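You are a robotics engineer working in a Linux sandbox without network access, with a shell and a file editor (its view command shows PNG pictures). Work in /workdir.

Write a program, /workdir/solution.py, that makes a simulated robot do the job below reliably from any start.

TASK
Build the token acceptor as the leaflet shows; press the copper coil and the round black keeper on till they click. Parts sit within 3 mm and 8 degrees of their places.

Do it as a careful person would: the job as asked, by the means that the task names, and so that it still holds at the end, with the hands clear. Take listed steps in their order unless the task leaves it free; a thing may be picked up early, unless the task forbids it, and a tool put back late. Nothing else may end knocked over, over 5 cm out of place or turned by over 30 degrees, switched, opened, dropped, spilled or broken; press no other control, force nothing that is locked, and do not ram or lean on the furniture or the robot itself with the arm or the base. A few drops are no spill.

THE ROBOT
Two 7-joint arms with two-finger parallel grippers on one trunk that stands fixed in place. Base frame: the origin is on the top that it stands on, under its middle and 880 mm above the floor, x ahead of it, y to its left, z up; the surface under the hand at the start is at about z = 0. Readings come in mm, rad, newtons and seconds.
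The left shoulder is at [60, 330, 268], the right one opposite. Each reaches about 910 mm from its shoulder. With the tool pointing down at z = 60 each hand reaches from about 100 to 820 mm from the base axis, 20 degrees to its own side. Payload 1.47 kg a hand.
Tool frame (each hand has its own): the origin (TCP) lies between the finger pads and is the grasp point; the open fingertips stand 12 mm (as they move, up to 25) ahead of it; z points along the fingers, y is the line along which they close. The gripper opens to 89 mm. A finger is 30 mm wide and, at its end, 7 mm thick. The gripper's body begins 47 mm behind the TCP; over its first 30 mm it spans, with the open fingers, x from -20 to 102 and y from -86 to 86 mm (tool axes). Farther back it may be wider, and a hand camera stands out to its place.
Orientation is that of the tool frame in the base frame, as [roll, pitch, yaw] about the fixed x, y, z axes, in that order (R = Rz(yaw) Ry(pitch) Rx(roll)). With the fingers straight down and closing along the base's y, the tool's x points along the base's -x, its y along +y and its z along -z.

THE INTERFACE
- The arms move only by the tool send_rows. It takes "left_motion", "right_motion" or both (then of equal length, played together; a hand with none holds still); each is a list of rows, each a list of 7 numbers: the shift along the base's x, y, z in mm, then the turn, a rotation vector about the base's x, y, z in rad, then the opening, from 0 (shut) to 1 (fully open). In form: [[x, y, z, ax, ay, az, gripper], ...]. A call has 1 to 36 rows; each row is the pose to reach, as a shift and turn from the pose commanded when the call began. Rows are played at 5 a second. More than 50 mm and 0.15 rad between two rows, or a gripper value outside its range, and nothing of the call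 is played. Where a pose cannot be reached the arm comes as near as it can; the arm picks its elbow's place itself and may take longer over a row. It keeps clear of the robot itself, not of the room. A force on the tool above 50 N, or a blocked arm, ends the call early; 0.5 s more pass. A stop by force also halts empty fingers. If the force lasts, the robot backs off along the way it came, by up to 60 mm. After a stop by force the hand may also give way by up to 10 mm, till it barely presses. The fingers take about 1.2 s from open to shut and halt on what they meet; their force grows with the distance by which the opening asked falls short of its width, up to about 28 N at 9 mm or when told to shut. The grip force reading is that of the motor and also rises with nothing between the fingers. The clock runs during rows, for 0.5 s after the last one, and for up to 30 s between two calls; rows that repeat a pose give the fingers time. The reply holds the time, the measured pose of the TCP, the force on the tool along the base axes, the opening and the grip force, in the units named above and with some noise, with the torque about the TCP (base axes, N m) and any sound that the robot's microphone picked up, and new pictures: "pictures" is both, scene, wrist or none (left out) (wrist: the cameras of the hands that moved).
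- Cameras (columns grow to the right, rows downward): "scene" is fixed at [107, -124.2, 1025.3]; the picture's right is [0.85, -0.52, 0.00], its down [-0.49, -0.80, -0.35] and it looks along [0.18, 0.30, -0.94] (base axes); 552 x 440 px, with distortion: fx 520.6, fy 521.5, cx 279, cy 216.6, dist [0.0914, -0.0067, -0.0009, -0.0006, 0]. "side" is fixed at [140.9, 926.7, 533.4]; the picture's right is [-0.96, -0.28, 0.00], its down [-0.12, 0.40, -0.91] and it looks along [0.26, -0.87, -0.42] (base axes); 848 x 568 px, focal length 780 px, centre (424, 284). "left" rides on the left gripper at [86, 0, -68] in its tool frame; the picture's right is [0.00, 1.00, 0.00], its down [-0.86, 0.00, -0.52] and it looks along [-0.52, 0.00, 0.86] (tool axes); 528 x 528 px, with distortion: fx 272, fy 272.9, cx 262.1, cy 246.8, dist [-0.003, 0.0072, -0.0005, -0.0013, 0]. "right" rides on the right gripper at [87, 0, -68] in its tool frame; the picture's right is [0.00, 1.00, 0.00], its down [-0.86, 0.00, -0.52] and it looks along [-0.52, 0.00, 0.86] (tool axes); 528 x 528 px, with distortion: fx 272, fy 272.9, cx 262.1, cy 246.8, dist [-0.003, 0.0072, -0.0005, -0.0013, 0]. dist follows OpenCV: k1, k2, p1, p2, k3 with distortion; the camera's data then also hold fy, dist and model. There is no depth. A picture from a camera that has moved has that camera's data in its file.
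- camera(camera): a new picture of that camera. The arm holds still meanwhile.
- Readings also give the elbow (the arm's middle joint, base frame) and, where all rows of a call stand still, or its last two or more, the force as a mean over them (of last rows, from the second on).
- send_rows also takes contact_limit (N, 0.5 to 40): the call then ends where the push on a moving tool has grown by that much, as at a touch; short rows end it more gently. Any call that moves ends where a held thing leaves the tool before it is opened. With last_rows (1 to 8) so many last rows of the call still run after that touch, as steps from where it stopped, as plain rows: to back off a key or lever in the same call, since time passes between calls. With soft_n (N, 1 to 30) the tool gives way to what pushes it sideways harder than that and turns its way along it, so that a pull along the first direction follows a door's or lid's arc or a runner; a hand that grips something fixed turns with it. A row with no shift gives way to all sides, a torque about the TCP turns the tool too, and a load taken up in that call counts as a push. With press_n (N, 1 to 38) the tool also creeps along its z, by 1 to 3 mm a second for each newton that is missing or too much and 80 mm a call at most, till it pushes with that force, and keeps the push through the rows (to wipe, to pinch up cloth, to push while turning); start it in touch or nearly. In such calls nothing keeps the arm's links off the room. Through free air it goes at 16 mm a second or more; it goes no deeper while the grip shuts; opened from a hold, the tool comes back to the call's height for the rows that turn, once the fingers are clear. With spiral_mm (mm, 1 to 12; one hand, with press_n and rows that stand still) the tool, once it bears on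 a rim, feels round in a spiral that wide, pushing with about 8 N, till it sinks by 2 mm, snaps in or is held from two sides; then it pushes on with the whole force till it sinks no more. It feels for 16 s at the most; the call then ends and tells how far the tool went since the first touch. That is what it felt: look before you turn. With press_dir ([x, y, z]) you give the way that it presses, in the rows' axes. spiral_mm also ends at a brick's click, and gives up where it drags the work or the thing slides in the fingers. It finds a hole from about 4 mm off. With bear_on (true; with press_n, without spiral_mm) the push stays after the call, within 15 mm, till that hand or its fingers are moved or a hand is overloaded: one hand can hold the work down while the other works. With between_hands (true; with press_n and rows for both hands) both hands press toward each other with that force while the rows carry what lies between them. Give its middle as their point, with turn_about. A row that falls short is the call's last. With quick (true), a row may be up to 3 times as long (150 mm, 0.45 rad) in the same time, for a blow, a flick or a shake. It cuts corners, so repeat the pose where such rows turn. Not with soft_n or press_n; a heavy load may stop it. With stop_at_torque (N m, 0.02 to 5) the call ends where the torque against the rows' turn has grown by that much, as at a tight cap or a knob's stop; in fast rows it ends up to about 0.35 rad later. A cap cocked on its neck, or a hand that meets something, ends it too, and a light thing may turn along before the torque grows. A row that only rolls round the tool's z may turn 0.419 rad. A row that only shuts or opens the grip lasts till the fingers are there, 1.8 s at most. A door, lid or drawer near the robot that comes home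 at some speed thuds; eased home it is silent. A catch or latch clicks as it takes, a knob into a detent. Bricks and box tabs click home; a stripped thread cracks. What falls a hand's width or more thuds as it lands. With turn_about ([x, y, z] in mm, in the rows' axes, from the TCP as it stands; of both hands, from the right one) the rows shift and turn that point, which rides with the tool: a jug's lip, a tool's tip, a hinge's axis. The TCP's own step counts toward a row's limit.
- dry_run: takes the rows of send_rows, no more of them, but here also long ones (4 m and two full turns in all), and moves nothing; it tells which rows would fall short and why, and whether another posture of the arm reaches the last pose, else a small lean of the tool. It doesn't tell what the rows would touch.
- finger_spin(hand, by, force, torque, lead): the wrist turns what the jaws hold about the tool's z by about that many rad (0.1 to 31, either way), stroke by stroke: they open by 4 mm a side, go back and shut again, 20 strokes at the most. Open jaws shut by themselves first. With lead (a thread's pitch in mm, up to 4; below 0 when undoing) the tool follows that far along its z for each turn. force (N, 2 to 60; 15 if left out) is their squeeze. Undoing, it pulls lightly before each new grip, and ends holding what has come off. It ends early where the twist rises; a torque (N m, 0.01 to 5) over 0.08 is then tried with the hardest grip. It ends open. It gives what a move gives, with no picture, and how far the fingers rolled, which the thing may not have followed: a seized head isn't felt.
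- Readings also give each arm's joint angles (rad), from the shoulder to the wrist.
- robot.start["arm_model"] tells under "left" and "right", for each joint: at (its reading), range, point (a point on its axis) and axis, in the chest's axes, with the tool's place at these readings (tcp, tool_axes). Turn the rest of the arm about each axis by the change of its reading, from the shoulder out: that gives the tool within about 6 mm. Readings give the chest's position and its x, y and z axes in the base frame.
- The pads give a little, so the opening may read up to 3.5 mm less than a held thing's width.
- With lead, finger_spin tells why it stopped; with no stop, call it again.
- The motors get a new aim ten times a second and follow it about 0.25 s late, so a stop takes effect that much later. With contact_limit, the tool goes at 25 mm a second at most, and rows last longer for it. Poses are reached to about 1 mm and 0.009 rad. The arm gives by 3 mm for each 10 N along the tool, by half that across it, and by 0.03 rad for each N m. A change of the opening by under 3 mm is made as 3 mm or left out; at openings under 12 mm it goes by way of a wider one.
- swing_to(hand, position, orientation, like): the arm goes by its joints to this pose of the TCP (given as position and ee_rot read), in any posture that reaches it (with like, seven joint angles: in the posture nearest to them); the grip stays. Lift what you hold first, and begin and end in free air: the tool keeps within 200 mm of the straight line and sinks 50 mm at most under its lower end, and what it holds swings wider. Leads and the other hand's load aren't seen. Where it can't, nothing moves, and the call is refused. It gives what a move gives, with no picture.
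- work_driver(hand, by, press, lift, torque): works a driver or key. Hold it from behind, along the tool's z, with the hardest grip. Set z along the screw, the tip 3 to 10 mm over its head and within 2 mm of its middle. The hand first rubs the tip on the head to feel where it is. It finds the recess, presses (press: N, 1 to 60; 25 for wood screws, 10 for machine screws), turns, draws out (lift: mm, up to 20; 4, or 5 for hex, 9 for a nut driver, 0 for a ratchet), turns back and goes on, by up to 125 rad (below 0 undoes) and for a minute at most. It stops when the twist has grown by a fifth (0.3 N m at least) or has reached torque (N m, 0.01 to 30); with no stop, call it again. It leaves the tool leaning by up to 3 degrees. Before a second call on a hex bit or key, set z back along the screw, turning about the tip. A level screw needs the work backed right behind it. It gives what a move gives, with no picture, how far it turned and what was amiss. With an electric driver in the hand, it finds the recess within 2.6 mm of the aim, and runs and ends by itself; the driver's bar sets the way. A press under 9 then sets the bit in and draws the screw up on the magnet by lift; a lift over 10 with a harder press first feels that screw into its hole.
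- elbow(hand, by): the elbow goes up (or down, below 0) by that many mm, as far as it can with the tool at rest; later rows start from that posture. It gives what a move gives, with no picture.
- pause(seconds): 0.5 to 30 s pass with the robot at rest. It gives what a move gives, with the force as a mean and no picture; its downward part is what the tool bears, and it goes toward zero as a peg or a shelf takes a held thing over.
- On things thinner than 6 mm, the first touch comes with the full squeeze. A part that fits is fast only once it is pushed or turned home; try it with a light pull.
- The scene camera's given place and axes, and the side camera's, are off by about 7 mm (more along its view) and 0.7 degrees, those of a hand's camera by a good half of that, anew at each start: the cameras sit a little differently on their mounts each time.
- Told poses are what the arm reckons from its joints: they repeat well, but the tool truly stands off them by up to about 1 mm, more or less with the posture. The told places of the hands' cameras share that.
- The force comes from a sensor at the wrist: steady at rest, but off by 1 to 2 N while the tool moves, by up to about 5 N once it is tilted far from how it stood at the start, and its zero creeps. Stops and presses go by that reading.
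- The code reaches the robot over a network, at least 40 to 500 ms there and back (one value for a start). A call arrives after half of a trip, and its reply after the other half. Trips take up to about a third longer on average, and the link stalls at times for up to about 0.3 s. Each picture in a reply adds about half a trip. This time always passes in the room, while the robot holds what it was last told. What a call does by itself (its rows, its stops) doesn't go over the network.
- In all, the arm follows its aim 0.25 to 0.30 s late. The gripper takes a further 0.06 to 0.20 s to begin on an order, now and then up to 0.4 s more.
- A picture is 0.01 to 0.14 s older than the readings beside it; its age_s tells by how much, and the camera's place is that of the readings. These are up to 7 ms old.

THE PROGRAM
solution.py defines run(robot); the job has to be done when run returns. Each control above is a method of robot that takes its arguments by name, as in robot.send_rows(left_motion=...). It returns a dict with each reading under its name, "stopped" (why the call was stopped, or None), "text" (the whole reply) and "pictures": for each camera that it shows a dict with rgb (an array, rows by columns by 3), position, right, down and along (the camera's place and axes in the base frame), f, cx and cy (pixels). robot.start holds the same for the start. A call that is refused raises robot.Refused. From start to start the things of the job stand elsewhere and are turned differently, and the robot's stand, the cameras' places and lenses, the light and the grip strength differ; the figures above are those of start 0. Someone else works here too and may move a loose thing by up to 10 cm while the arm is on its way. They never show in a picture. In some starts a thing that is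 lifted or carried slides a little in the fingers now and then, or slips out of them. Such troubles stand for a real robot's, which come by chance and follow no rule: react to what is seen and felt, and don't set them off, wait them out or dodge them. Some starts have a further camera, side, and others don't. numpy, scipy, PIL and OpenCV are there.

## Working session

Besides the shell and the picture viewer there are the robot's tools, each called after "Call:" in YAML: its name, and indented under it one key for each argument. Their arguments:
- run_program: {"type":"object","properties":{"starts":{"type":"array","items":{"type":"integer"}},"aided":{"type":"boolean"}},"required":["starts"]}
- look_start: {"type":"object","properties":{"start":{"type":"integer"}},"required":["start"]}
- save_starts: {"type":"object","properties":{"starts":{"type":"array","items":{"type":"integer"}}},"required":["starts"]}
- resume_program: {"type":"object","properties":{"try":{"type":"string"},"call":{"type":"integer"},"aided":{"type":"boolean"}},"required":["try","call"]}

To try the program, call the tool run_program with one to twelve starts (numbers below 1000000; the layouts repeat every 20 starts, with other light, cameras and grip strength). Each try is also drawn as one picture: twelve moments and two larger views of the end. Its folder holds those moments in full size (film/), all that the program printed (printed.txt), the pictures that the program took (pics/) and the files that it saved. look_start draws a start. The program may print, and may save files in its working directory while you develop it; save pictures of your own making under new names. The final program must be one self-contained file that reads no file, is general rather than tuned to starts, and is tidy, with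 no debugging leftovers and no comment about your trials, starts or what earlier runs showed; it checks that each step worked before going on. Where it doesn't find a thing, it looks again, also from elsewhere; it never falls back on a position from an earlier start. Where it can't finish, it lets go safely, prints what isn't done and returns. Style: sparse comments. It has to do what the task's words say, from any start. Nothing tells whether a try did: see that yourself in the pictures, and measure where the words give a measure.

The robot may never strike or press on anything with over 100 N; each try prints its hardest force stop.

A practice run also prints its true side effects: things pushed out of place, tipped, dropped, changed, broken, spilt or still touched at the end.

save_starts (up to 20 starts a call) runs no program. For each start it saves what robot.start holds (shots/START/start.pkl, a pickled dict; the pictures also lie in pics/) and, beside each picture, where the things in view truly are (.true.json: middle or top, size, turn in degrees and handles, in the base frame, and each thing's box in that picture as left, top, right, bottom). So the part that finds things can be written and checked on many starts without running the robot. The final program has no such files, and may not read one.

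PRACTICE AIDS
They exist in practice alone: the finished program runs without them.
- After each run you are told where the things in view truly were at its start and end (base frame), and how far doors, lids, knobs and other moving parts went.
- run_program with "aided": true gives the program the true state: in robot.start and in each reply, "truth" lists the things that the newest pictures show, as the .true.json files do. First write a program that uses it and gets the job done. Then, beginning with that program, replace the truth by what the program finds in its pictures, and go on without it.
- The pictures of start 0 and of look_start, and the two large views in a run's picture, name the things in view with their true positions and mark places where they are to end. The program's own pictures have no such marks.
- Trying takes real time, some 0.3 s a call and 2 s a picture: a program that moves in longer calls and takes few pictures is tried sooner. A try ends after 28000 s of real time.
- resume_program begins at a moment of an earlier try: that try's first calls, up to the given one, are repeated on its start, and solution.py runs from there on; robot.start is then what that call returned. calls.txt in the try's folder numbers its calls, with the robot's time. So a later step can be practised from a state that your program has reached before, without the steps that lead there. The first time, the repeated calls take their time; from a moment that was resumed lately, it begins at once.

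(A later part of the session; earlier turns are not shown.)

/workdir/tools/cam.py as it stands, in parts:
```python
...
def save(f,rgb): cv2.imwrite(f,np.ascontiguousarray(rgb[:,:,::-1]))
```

View /tmp/mag.png

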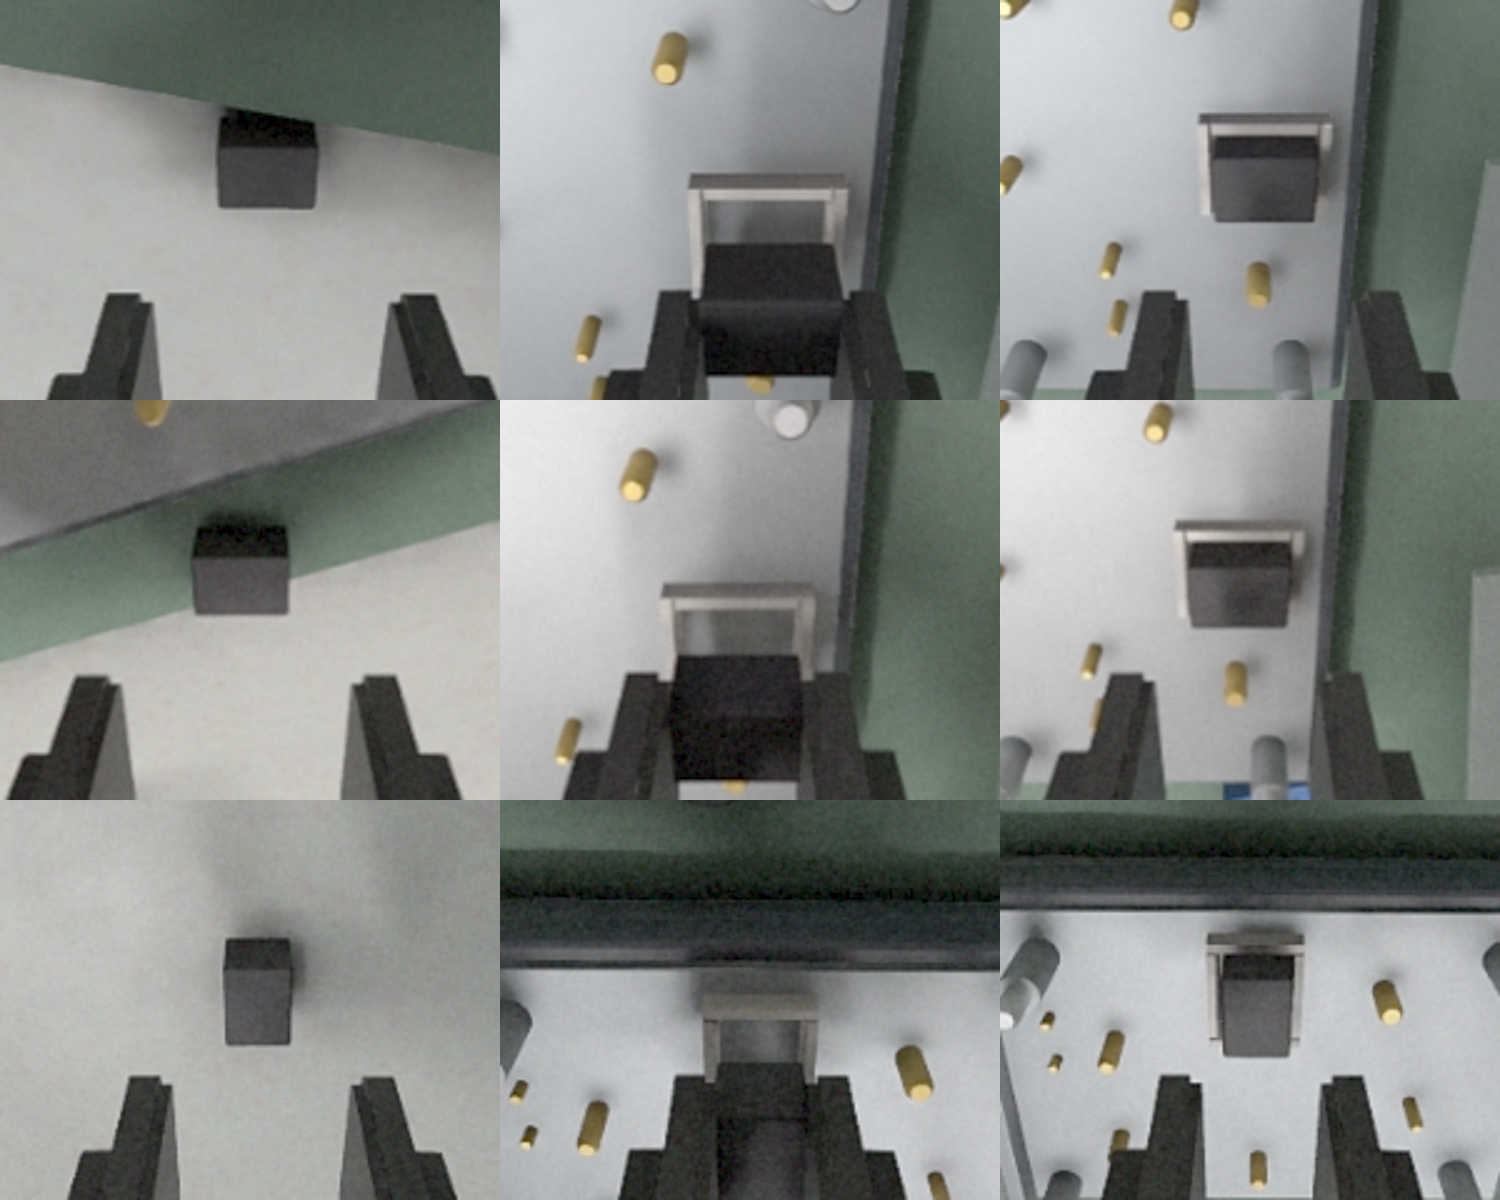

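Call:
run_program:
  starts: [2318,2439,2563,2686,2809,2931]

```text
start 2318: the program ran to its end; ended at 513 s after 232 calls; force stops 0; side effects: none; picture: runs/031_start2318/film.png
truly, at the start (base frame, mm): token rail middle [152.0, -5.0, 14.0], turned 55.0 degrees; slug magnet middle [175.0, -215.0, 20.0], turned -146.0 degrees; weighing rocker middle [323.0, 136.0, 10.0], turned -28.0 degrees; credit switch middle [271.0, -196.0, 18.0], turned -129.0 degrees; gate plate middle [412.0, -170.0, 22.0], turned -94.0 degrees; return lever middle [381.0, -40.0, 18.0], turned -149.0 degrees; lockout coil middle [274.0, 134.0, 8.0], turned 52.0 degrees; lever keeper middle [339.0, -151.0, 20.0], turned -6.0 degrees; order card middle [445.0, -60.0, 541.0], turned -180.0 degrees; sponge middle [447.0, -184.0, 556.0]; token acceptor chassis middle [255.0, -78.0, 49.0], turned -90.0 degrees; token acceptor work board middle [320.0, -80.0, 6.0], turned -90.0 degrees; counter zero key middle [492.0, -288.0, 33.0], slid to -0.0 (shut 0.0, open 3.0); token acceptor leaflet middle [595.0, 69.0, 133.0], turned -90.0 degrees; token counter weighing pan middle [570.0, -270.0, 85.0], slid to 0.0 (shut -2.0, open 24.0); token counter switch middle [485.0, -323.0, 29.0], turned to -0.0 degrees (shut 0.0, open 40.0)
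truly, at the end (base frame, mm): token rail middle [229.0, -58.0, 47.0], turned 78.0 degrees; slug magnet middle [283.0, -76.0, 49.0], turned -90.0 degrees; weighing rocker middle [264.0, -38.0, 48.0], turned -89.0 degrees; credit switch middle [245.0, -114.0, 47.0], turned -90.0 degrees; gate plate middle [255.0, -80.0, 69.0], turned -90.0 degrees; return lever middle [254.0, -147.0, 69.0], turned -90.0 degrees; lockout coil middle [282.0, -108.0, 49.0], turned 52.0 degrees; lever keeper middle [291.0, -136.0, 82.0], turned 23.0 degrees; weighing tray middle [230.0, 620.0, 6.0], turned -90.0 degrees; wash card middle [230.0, -630.0, 1.0], turned -175.0 degrees; wash card middle [360.0, -620.0, 1.0], turned -98.0 degrees; sealer time dial middle [526.0, 430.0, 27.0], turned to 0.0 degrees (shut 0.0, open 180.0); token counter switch middle [485.0, -323.0, 29.0], turned to -0.0 degrees (shut 0.0, open 40.0); counter zero key middle [492.0, -288.0, 33.0], slid to -0.0 (shut 0.0, open 3.0); sealer arm middle [580.0, 619.0, 148.0], turned to -0.0 degrees (shut 0.0, open 20.0); token counter weighing pan middle [570.0, -270.0, 85.0], slid to 0.0 (shut -2.0, open 24.0)
truly, parts that move: counter zero key slides from 0 (shut) to 3 (open) mm: -0 at the start, -0 to -0 on the way, -0 at the end; token counter weighing pan slides from -2 (shut) to 24 (open) mm: 0 at the start, 0 to 0 on the way, 0 at the end; token counter switch turns from 0 (shut) to 40 (open) degrees: -0 at the start, -0 to -0 on the way, -0 at the end; sealer time dial turns from 0 (shut) to 180 (open) degrees: 0 at the start, 0 to 0 on the way, 0 at the end; sealer arm turns from 0 (shut) to 20 (open) degrees: -0 at the start, -0 to -0 on the way, -0 at the end; print key slides from 0 (shut) to 3 (open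) mm: -0 at the start, -0 to -0 on the way, -0 at the end; ticket printer lid turns from 0 (shut) to 100 (open) degrees: -0 at the start, -0 to -0 on the way, -0 at the end
The token acceptor is built.

start 2439: the program ran to its end; ended at 473 s after 210 calls; force stops 0; side effects: none; picture: runs/031_start2439/film.png
truly, at the start (base frame, mm): token rail middle [149.0, -94.0, 14.0], turned 155.0 degrees; slug magnet middle [172.0, 11.0, 20.0], turned -83.0 degrees; weighing rocker middle [280.0, 64.0, 19.0], turned -140.0 degrees; credit switch middle [269.0, -243.0, 18.0], turned 136.0 degrees; gate plate middle [398.0, -155.0, 22.0], turned -94.0 degrees; return lever middle [424.0, 86.0, 18.0], turned 82.0 degrees; lockout coil middle [281.0, 125.0, 8.0], turned -26.0 degrees; lever keeper middle [408.0, -287.0, 8.0], turned 41.0 degrees; sponge middle [457.0, -164.0, 556.0]; order card middle [445.0, -60.0, 541.0], turned -180.0 degrees; ink pad middle [607.0, -166.0, 548.0], turned -89.0 degrees; token acceptor chassis middle [255.0, -78.0, 49.0], turned -90.0 degrees; clothes peg middle [534.0, -35.0, 549.0], turned -88.0 degrees; clothes peg jaw middle [551.0, -30.0, 549.0], turned to -0.0 degrees (shut 0.0, open 16.0); clothes peg middle [558.0, -34.0, 549.0], turned -93.0 degrees; token acceptor work board middle [320.0, -80.0, 6.0], turned -90.0 degrees
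truly, at the end (base frame, mm): token rail middle [229.0, -58.0, 47.0], turned -102.0 degrees; slug magnet middle [283.0, -76.0, 49.0], turned -90.0 degrees; weighing rocker middle [265.0, -38.0, 48.0], turned -89.0 degrees; credit switch middle [245.0, -114.0, 47.0], turned -90.0 degrees; gate plate middle [255.0, -80.0, 69.0], turned -90.0 degrees; return lever middle [254.0, -148.0, 69.0], turned -90.0 degrees; lockout coil middle [282.0, -108.0, 49.0], turned 178.0 degrees; lever keeper middle [291.0, -136.0, 82.0], turned 11.0 degrees; weighing tray middle [230.0, 620.0, 6.0], turned -90.0 degrees; wash card middle [230.0, -630.0, 1.0], turned -175.0 degrees; wash card middle [360.0, -620.0, 1.0], turned -98.0 degrees; ticket printer switch middle [460.0, -612.0, 78.0], turned to 40.0 degrees (shut 0.0, open 40.0); sealer time dial middle [526.0, 430.0, 27.0], turned to 0.0 degrees (shut 0.0, open 180.0); token counter switch middle [485.0, -323.0, 29.0], turned to -0.0 degrees (shut 0.0, open 40.0); counter zero key middle [492.0, -288.0, 33.0], slid to -0.0 (shut 0.0, open 3.0); ticket printer lid middle [577.0, -570.0, 101.0], turned to -0.0 degrees (shut 0.0, open 100.0)
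truly, parts that move: clothes peg jaw turns from 0 (shut) to 16 (open) degrees: -0 at the start, -0 to -0 on the way, -0 at the end; sealer time dial turns from 0 (shut) to 180 (open) degrees: 0 at the start, 0 to 0 on the way, 0 at the end; sealer arm turns from 0 (shut) to 20 (open) degrees: -0 at the start, -0 to -0 on the way, -0 at the end; counter zero key slides from 0 (shut) to 3 (open) mm: -0 at the start, -0 to -0 on the way, -0 at the end; token counter switch turns from 0 (shut) to 40 (open) degrees: -0 at the start, -0 to -0 on the way, -0 at the end; token counter weighing pan slides from -2 (shut) to 24 (open) mm: 0 at the start, 0 to 0 on the way, 0 at the end; ticket printer switch turns from 0 (shut) to 40 (open) degrees: 40 at the start, 40 to 40 on the way, 40 at the end; print key slides from 0 (shut) to 3 (open) mm: -0 at the start, -0 to -0 on the way, -0 at the end
The token acceptor is built.

start 2563: the program ran to its end; ended at 524 s after 228 calls; force stops 0; side effects: none; picture: runs/031_start2563/film.png
truly, at the start (base frame, mm): token rail middle [237.0, -221.0, 18.0], turned 102.0 degrees; slug magnet middle [263.0, -291.0, 8.0], turned 27.0 degrees; weighing rocker middle [351.0, -65.0, 19.0], turned -115.0 degrees; credit switch middle [359.0, -287.0, 11.0], turned -120.0 degrees; gate plate middle [412.0, -170.0, 22.0], turned -94.0 degrees; return lever middle [386.0, 65.0, 18.0], turned 138.0 degrees; lockout coil middle [386.0, 157.0, 8.0], turned 151.0 degrees; lever keeper middle [288.0, -250.0, 20.0], turned 175.0 degrees; token acceptor chassis middle [255.0, -78.0, 49.0], turned -90.0 degrees; counter zero key middle [492.0, -288.0, 33.0], slid to -0.0 (shut 0.0, open 3.0); token acceptor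 work board middle [320.0, -80.0, 6.0], turned -90.0 degrees; token counter switch middle [485.0, -323.0, 29.0], turned to -0.0 degrees (shut 0.0, open 40.0); token counter weighing pan middle [570.0, -270.0, 85.0], slid to 0.0 (shut -2.0, open 24.0); token acceptor leaflet middle [590.0, 90.0, 133.0], turned -90.0 degrees; print key middle [502.0, -570.0, 98.0], slid to -0.0 (shut 0.0, open 3.0); ticket roll middle [630.0, -435.0, 29.0], turned 90.0 degrees
truly, at the end (base frame, mm): token rail middle [230.0, -58.0, 47.0], turned 78.0 degrees; slug magnet middle [283.0, -76.0, 49.0], turned 90.0 degrees; weighing rocker middle [264.0, -38.0, 48.0], turned -89.0 degrees; credit switch middle [245.0, -114.0, 47.0], turned -90.0 degrees; gate plate middle [256.0, -80.0, 69.0], turned -90.0 degrees; return lever middle [254.0, -148.0, 69.0], turned -90.0 degrees; lockout coil middle [282.0, -108.0, 49.0], turned 67.0 degrees; lever keeper middle [291.0, -136.0, 82.0], turned -155.0 degrees; wash card middle [230.0, -630.0, 1.0], turned -175.0 degrees; wash card middle [360.0, -620.0, 1.0], turned -98.0 degrees; ticket printer switch middle [460.0, -612.0, 78.0], turned to 40.0 degrees (shut 0.0, open 40.0); print key middle [502.0, -570.0, 98.0], slid to -0.0 (shut 0.0, open 3.0); sealer time dial middle [526.0, 430.0, 27.0], turned to 0.0 degrees (shut 0.0, open 180.0); token counter switch middle [485.0, -323.0, 29.0], turned to -0.0 degrees (shut 0.0, open 40.0); counter zero key middle [492.0, -288.0, 33.0], slid to -0.0 (shut 0.0, open 3.0); ticket printer lid middle [577.0, -570.0, 101.0], turned to -0.0 degrees (shut 0.0, open 100.0)
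truly, parts that move: counter zero key slides from 0 (shut) to 3 (open) mm: -0 at the start, -0 to -0 on the way, -0 at the end; token counter switch turns from 0 (shut) to 40 (open) degrees: -0 at the start, -0 to -0 on the way, -0 at the end; token counter weighing pan slides from -2 (shut) to 24 (open) mm: 0 at the start, 0 to 0 on the way, 0 at the end; print key slides from 0 (shut) to 3 (open) mm: -0 at the start, -0 to -0 on the way, -0 at the end; sealer time dial turns from 0 (shut) to 180 (open) degrees: 0 at the start, 0 to 0 on the way, 0 at the end; sealer arm turns from 0 (shut) to 20 (open) degrees: -0 at the start, -0 to -0 on the way, -0 at the end; ticket printer switch turns from 0 (shut) to 40 (open) degrees: 40 at the start, 40 to 40 on the way, 40 at the end; ticket printer lid turns from 0 (shut) to 100 (open) degrees: -0 at the start, -0 to -0 on the way, -0 at the end
Trying again: the token rail is not in the fingers as meant.
The token acceptor is built.

start 2686: the program ran to its end; ended at 687 s after 274 calls; force stops 0; side effects: none; picture: runs/031_start2686/film.png
truly, at the start (base frame, mm): token rail middle [147.0, 69.0, 13.0], turned -133.0 degrees; slug magnet middle [146.0, -154.0, 11.0], turned 80.0 degrees; weighing rocker middle [260.0, 189.0, 19.0], turned 11.0 degrees; credit switch middle [344.0, -182.0, 12.0], turned -89.0 degrees; gate plate middle [412.0, -70.0, 22.0], turned -94.0 degrees; return lever middle [436.0, 165.0, 18.0], turned 159.0 degrees; lockout coil middle [342.0, 234.0, 8.0], turned -157.0 degrees; lever keeper middle [266.0, -192.0, 8.0], turned -113.0 degrees; token acceptor chassis middle [255.0, 22.0, 49.0], turned -90.0 degrees; token acceptor work board middle [320.0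, 20.0, 6.0], turned -90.0 degrees; order card middle [445.0, 40.0, 541.0], turned -180.0 degrees; sponge middle [456.0, -63.0, 556.0]; counter zero key middle [492.0, -188.0, 33.0], slid to -0.0 (shut 0.0, open 3.0); token counter weighing pan middle [570.0, -170.0, 85.0], slid to 0.0 (shut -2.0, open 24.0); token counter switch middle [485.0, -223.0, 29.0], turned to -0.0 degrees (shut 0.0, open 40.0); token acceptor leaflet middle [591.0, 178.0, 133.0], turned -89.0 degrees
truly, at the end (base frame, mm): token rail middle [229.0, 42.0, 47.0], turned 78.0 degrees; slug magnet middle [283.0, 25.0, 49.0], turned -90.0 degrees; weighing rocker middle [264.0, 62.0, 48.0], turned -90.0 degrees; credit switch middle [245.0, -14.0, 47.0], turned -90.0 degrees; gate plate middle [255.0, 20.0, 69.0], turned -90.0 degrees; return lever middle [254.0, -47.0, 69.0], turned -90.0 degrees; lockout coil middle [282.0, -8.0, 49.0], turned 50.0 degrees; lever keeper middle [291.0, -36.0, 82.0], turned -144.0 degrees; wash card middle [230.0, -530.0, 1.0], turned -175.0 degrees; wash card middle [360.0, -520.0, 1.0], turned -98.0 degrees; ticket printer switch middle [460.0, -512.0, 78.0], turned to 40.0 degrees (shut 0.0, open 40.0); print key middle [502.0, -470.0, 98.0], slid to -0.0 (shut 0.0, open 3.0); sealer time dial middle [526.0, 530.0, 27.0], turned to 0.0 degrees (shut 0.0, open 180.0); weighing tray middle [230.0, 720.0, 6.0], turned -90.0 degrees; ticket printer lid middle [577.0, -470.0, 101.0], turned to -0.0 degrees (shut 0.0, open 100.0); token counter switch middle [485.0, -223.0, 29.0], turned to -0.0 degrees (shut 0.0, open 40.0)
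truly, parts that move: counter zero key slides from 0 (shut) to 3 (open) mm: -0 at the start, -0 to -0 on the way, -0 at the end; token counter weighing pan slides from -2 (shut) to 24 (open) mm: 0 at the start, 0 to 0 on the way, 0 at the end; token counter switch turns from 0 (shut) to 40 (open) degrees: -0 at the start, -0 to -0 on the way, -0 at the end; sealer time dial turns from 0 (shut) to 180 (open) degrees: 0 at the start, 0 to 0 on the way, 0 at the end; ticket printer switch turns from 0 (shut) to 40 (open) degrees: 40 at the start, 40 to 40 on the way, 40 at the end; print key slides from 0 (shut) to 3 (open) mm: -0 at the start, -0 to -0 on the way, -0 at the end; ticket printer lid turns from 0 (shut) to 100 (open) degrees: -0 at the start, -0 to -0 on the way, -0 at the end; sealer arm turns from 0 (shut) to 20 (open) degrees: -0 at the start, -0 to -0 on the way, -0 at the end
Trying again: the slug magnet is not in the fingers as meant.
Trying again: the weighing rocker has slid too far in the fingers.
The token acceptor is built.

start 2809: the program ran to its end; ended at 607 s after 276 calls; force stops 0; side effects: none; picture: runs/031_start2809/film.png
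truly, at the start (base frame, mm): token rail middle [167.0, 161.0, 18.0], turned 66.0 degrees; slug magnet middle [211.0, -200.0, 8.0], turned -67.0 degrees; weighing rocker middle [347.0, 105.0, 19.0], turned 102.0 degrees; credit switch middle [450.0, -26.0, 18.0], turned -162.0 degrees; gate plate middle [414.0, -136.0, 22.0], turned 109.0 degrees; return lever middle [440.0, 131.0, 18.0], turned 146.0 degrees; lockout coil middle [408.0, 234.0, 10.0], turned -127.0 degrees; lever keeper middle [380.0, -36.0, 20.0], turned 104.0 degrees; token acceptor chassis middle [255.0, 22.0, 49.0], turned -90.0 degrees; token acceptor work board middle [320.0, 20.0, 6.0], turned -90.0 degrees; token acceptor leaflet middle [597.0, 201.0, 133.0], turned -90.0 degrees; token counter weighing pan middle [570.0, -170.0, 85.0], slid to 0.0 (shut -2.0, open 24.0); counter zero key middle [492.0, -188.0, 33.0], slid to -0.0 (shut 0.0, open 3.0); token counter switch middle [485.0, -223.0, 29.0], turned to -0.0 degrees (shut 0.0, open 40.0); sealer time dial middle [526.0, 530.0, 27.0], turned to -0.0 degrees (shut 0.0, open 180.0)
truly, at the end (base frame, mm): token rail middle [229.0, 42.0, 47.0], turned -102.0 degrees; slug magnet middle [283.0, 24.0, 49.0], turned -90.0 degrees; weighing rocker middle [265.0, 62.0, 48.0], turned -90.0 degrees; credit switch middle [245.0, -14.0, 47.0], turned -90.0 degrees; gate plate middle [255.0, 20.0, 69.0], turned -90.0 degrees; return lever middle [255.0, -47.0, 69.0], turned -90.0 degrees; lockout coil middle [282.0, -8.0, 49.0], turned 97.0 degrees; lever keeper middle [291.0, -36.0, 82.0], turned 104.0 degrees; wash card middle [230.0, -530.0, 1.0], turned -175.0 degrees; wash card middle [360.0, -520.0, 1.0], turned -98.0 degrees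; print key middle [502.0, -470.0, 98.0], slid to -0.0 (shut 0.0, open 3.0); sealer time dial middle [526.0, 530.0, 27.0], turned to -0.0 degrees (shut 0.0, open 180.0); weighing tray middle [230.0, 720.0, 6.0], turned -90.0 degrees; ticket printer lid middle [577.0, -470.0, 101.0], turned to -0.0 degrees (shut 0.0, open 100.0); token counter switch middle [485.0, -223.0, 29.0], turned to -0.0 degrees (shut 0.0, open 40.0); laundry scale middle [440.0, -780.0, 47.0], turned -90.0 degrees
truly, parts that move: token counter weighing pan slides from -2 (shut) to 24 (open) mm: 0 at the start, 0 to 0 on the way, 0 at the end; counter zero key slides from 0 (shut) to 3 (open) mm: -0 at the start, -0 to -0 on the way, -0 at the end; token counter switch turns from 0 (shut) to 40 (open) degrees: -0 at the start, -0 to -0 on the way, -0 at the end; sealer time dial turns from 0 (shut) to 180 (open) degrees: -0 at the start, -0 to -0 on the way, -0 at the end; sealer arm turns from 0 (shut) to 20 (open) degrees: -0 at the start, -0 to -0 on the way, -0 at the end; print key slides from 0 (shut) to 3 (open) mm: -0 at the start, -0 to -0 on the way, -0 at the end; ticket printer lid turns from 0 (shut) to 100 (open) degrees: -0 at the start, -0 to -0 on the way, -0 at the end
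Trying again: a finger met something at the weighing rocker.
Trying again: the left arm did not get there (stopped in row 9 (left hand): the held thing left the tool; the commanded pose is now the measured one).
The token acceptor is built.

start 2931: the program ran to its end; ended at 555 s after 227 calls; force stops 0; side effects: none; picture: runs/031_start2931/film.png
truly, at the start (base frame, mm): token rail middle [167.0, -257.0, 18.0], turned 54.0 degrees; slug magnet middle [219.0, -260.0, 20.0], turned 141.0 degrees; weighing rocker middle [407.0, 93.0, 19.0], turned 177.0 degrees; credit switch middle [456.0, -130.0, 18.0], turned 24.0 degrees; gate plate middle [408.0, -250.0, 22.0], turned -106.0 degrees; return lever middle [273.0, 90.0, 18.0], turned -132.0 degrees; lockout coil middle [361.0, 145.0, 8.0], turned 118.0 degrees; lever keeper middle [363.0, -117.0, 20.0], turned 6.0 degrees; order card middle [445.0, -60.0, 541.0], turned -180.0 degrees; sponge middle [455.0, -152.0, 556.0]; token acceptor chassis middle [255.0, -78.0, 49.0], turned -90.0 degrees; counter zero key middle [492.0, -288.0, 33.0], slid to -0.0 (shut 0.0, open 3.0); folded tea towel middle [535.0, -350.0, 548.0], turned -89.0 degrees; token counter switch middle [485.0, -323.0, 29.0], turned to -0.0 degrees (shut 0.0, open 40.0); token acceptor work board middle [320.0, -80.0, 6.0], turned -90.0 degrees; token counter weighing pan middle [570.0, -270.0, 85.0], slid to 0.0 (shut -2.0, open 24.0)
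truly, at the end (base frame, mm): token rail middle [229.0, -58.0, 47.0], turned 78.0 degrees; slug magnet middle [284.0, -76.0, 49.0], turned 90.0 degrees; weighing rocker middle [264.0, -38.0, 48.0], turned -90.0 degrees; credit switch middle [245.0, -114.0, 47.0], turned -90.0 degrees; gate plate middle [255.0, -80.0, 69.0], turned -90.0 degrees; return lever middle [254.0, -147.0, 69.0], turned -90.0 degrees; lockout coil middle [282.0, -108.0, 49.0], turned 88.0 degrees; lever keeper middle [291.0, -136.0, 82.0], turned 6.0 degrees; weighing tray middle [230.0, 620.0, 6.0], turned -90.0 degrees; wash card middle [230.0, -630.0, 1.0], turned -175.0 degrees; wash card middle [360.0, -620.0, 1.0], turned -98.0 degrees; ticket printer switch middle [460.0, -612.0, 78.0], turned to 40.0 degrees (shut 0.0, open 40.0); print key middle [502.0, -570.0, 98.0], slid to -0.0 (shut 0.0, open 3.0); sealer time dial middle [526.0, 430.0, 27.0], turned to -0.0 degrees (shut 0.0, open 180.0); token counter switch middle [485.0, -323.0, 29.0], turned to -0.0 degrees (shut 0.0, open 40.0); counter zero key middle [492.0, -288.0, 33.0], slid to -0.0 (shut 0.0, open 3.0)
truly, parts that move: counter zero key slides from 0 (shut) to 3 (open) mm: -0 at the start, -0 to -0 on the way, -0 at the end; token counter switch turns from 0 (shut) to 40 (open) degrees: -0 at the start, -0 to -0 on the way, -0 at the end; token counter weighing pan slides from -2 (shut) to 24 (open) mm: 0 at the start, 0 to 0 on the way, 0 at the end; sealer time dial turns from 0 (shut) to 180 (open) degrees: -0 at the start, -0 to -0 on the way, -0 at the end; sealer arm turns from 0 (shut) to 20 (open) degrees: -0 at the start, -0 to -0 on the way, -0 at the end; ticket printer switch turns from 0 (shut) to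 40 (open) degrees: 40 at the start, 40 to 40 on the way, 40 at the end; print key slides from 0 (shut) to 3 (open) mm: -0 at the start, -0 to -0 on the way, -0 at the end
Trying again: the weighing rocker is not where it was.
The token acceptor is built.
```

```bash
cd /workdir && cmp solution.py snaps/final_v3.py && echo "solution.py = final_v3" && cmp solution.py runs/031_start2931/solution.py && echo "same as last run" && for r in runs/030_* runs/031_*; do echo "$r: $(grep -c . $r/printed.txt) $(grep Trying $r/printed.txt | cut -c15-75 | tr '\n' '|')"; done
python - <<'E'
import re
for run in ('030_start1713','030_start1955','031_start2563','031_start2686','031_start2809'):
    L=[l.split() for l in open(f'/workdir/runs/{run}/calls.txt') if l[0].isdigit()]
    code={'send_rows':'r','camera':'C','swing_to':'s','dry_run':'D'}
    s=''.join(code.get(l[3],'?') for l in L)
    cams=[i for i,c in enumerate(s) if c=='C']
    out=''
    k=0
    for i,c in enumerate(s[:150]):
        if c=='C': out+=f'C{k} '; k+=1
        else: out+=c
    print(run,out)
E
```

```text
solution.py = final_v3
same as last run
runs/030_start1592: 2 the credit switch is not where it was.|
runs/030_start1713: 2 the weighing rocker is not in the fingers as meant.|
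runs/030_start1834: 1 
runs/030_start1955: 3 the slug magnet is not in the fingers as meant.|the left arm did not get there (stopped in row 18 (left hand)|
runs/030_start2076: 1 
runs/030_start2197: 1 
runs/031_start2318: 1 
runs/031_start2439: 1 
runs/031_start2563: 2 the token rail is not in the fingers as meant.|
runs/031_start2686: 3 the slug magnet is not in the fingers as meant.|the weighing rocker has slid too far in the fingers.|
runs/031_start2809: 3 a finger met something at the weighing rocker.|the left arm did not get there (stopped in row 9 (left hand):|
runs/031_start2931: 2 the weighing rocker is not where it was.|
030_start1713 rsrssC0 sC1 sC2 rC3 rC4 ssC5 sC6 sC7 rC8 rC9 srC10 rC11 DrC12 rrrrrrrrC13 rC14 DrrC15 rrrrC16 rrrrrrC17 rrC18 rssrC19 rC20 DrC21 rrrrrssrC22 rC23 rsC24 sC25 sC26 rC27 srC28 rC29 DrC30 rrrrC31 rrrrC32 rsrC33 rC34 DrC35 rrrC36 rrrrrrC37 rssrC38 rC39 DrC40 rrrrC41 rrrr
030_start1955 rrrrssC0 sC1 sC2 rC3 rC4 ssC5 sC6 sC7 rC8 rC9 ssrC10 rC11 DrC12 rrrrrssrC13 rC14 rsC15 sC16 sC17 rC18 srC19 rC20 DrC21 rrrC22 rrrrrrC23 rsrC24 rrC25 DrC26 rrrrC27 rrrrrrrC28 rsrC29 rrC30 DrC31 rrrrrrrrrC32 rC33 DrC34 rrrrrssrC35 rC36 rsC37 sC38 sC39 rC40 srC41 rC42 DrC43 
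031_start2563 rsrssC0 sC1 sC2 rC3 rC4 ssC5 sC6 sC7 rC8 rC9 srC10 rC11 DrC12 rrrrC13 rrrrrrC14 rsrC15 rC16 DrC17 rrrC18 rrrrC19 rsrC20 rC21 DrrC22 rrrrrssrC23 rC24 rsC25 sC26 sC27 rC28 srC29 rC30 DrrC31 rrrC32 rrrrrC33 rssrC34 rC35 DrC36 rrrrC37 rrrrC38 rrrrrrrssrC39 rC40 DrrC41 r
031_start2686 rsrssC0 sC1 sC2 rC3 rC4 ssC5 sC6 sC7 rC8 rC9 srC10 rC11 DrrC12 rrrrrssrC13 rC14 rsC15 sC16 sC17 rC18 srC19 rC20 DrC21 rrrrrrrrC22 rC23 DrC24 rrrrC25 rrrrC26 rssrC27 rC28 DrC29 rrrrC30 rrrrrrssrC31 rC32 DrrC33 rrrrC34 rrrrrrC35 rsrC36 rC37 DrrC38 rrrrC39 rrrrrr
031_start2809 rsrssC0 sC1 sC2 rC3 rC4 ssC5 sC6 sC7 rC8 rC9 srC10 rC11 DrrC12 rrrC13 rrrrC14 rssrC15 rC16 DrrC17 rrrssrC18 rC19 DrC20 rrrrrrrrC21 rC22 DrC23 rrrC24 rrrrC25 rsrC26 rC27 DrC28 rrrrrssrC29 rC30 rsC31 sC32 sC33 rC34 srC35 rC36 DrrC37 rrrrC38 rrrrC39 rsrC40 rC41 DrC42 rrrr
```

```bash
cd /workdir && python - <<'E'
from PIL import Image, ImageDraw
import glob
cases=[('030_start1713',(20,21,22,29)),('030_start1955',(11,12,13,20)),('031_start2563',(21,22,23,29)),('031_start2686',(11,12,13,20)),('031_start2809',(16,17,18,19))]
W=Image.new('RGB',(4*380,len(cases)*270))
for r,(run,ks) in enumerate(cases):
    fs=[f for f in sorted(glob.glob(f'runs/{run}/pics/*.png')) if not f.split('/')[-1].startswith('000')]
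    for i,k in enumerate(ks):
        im=Image.open(fs[k]).convert('RGB').crop((0,0,528,375)).resize((380,270))
        ImageDraw.Draw(im).text((4,4),f'{run[4:]} C{k}',fill=(255,0,255))
        W.paste(im,(i*380,r*270))
W.save('/tmp/retries.png')
E
```

```text
(no output)
```

View /tmp/retries.png

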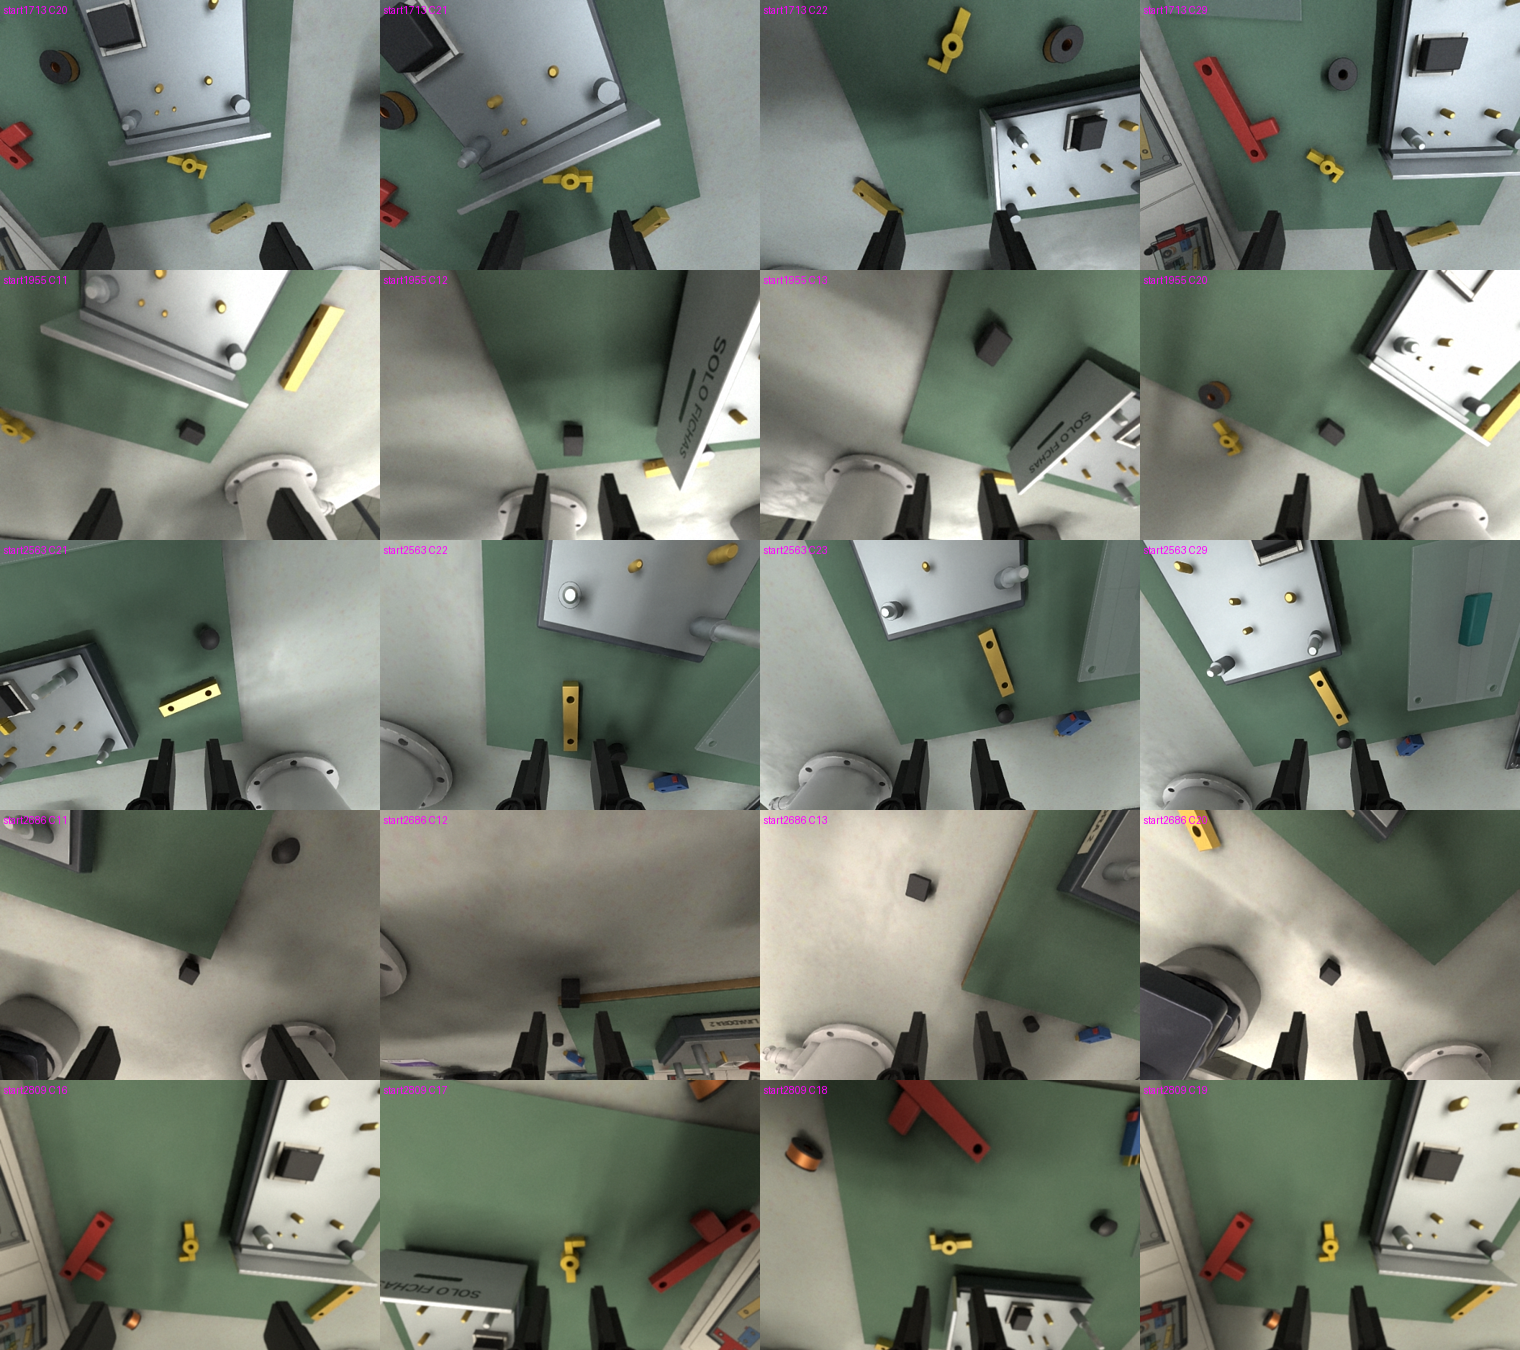

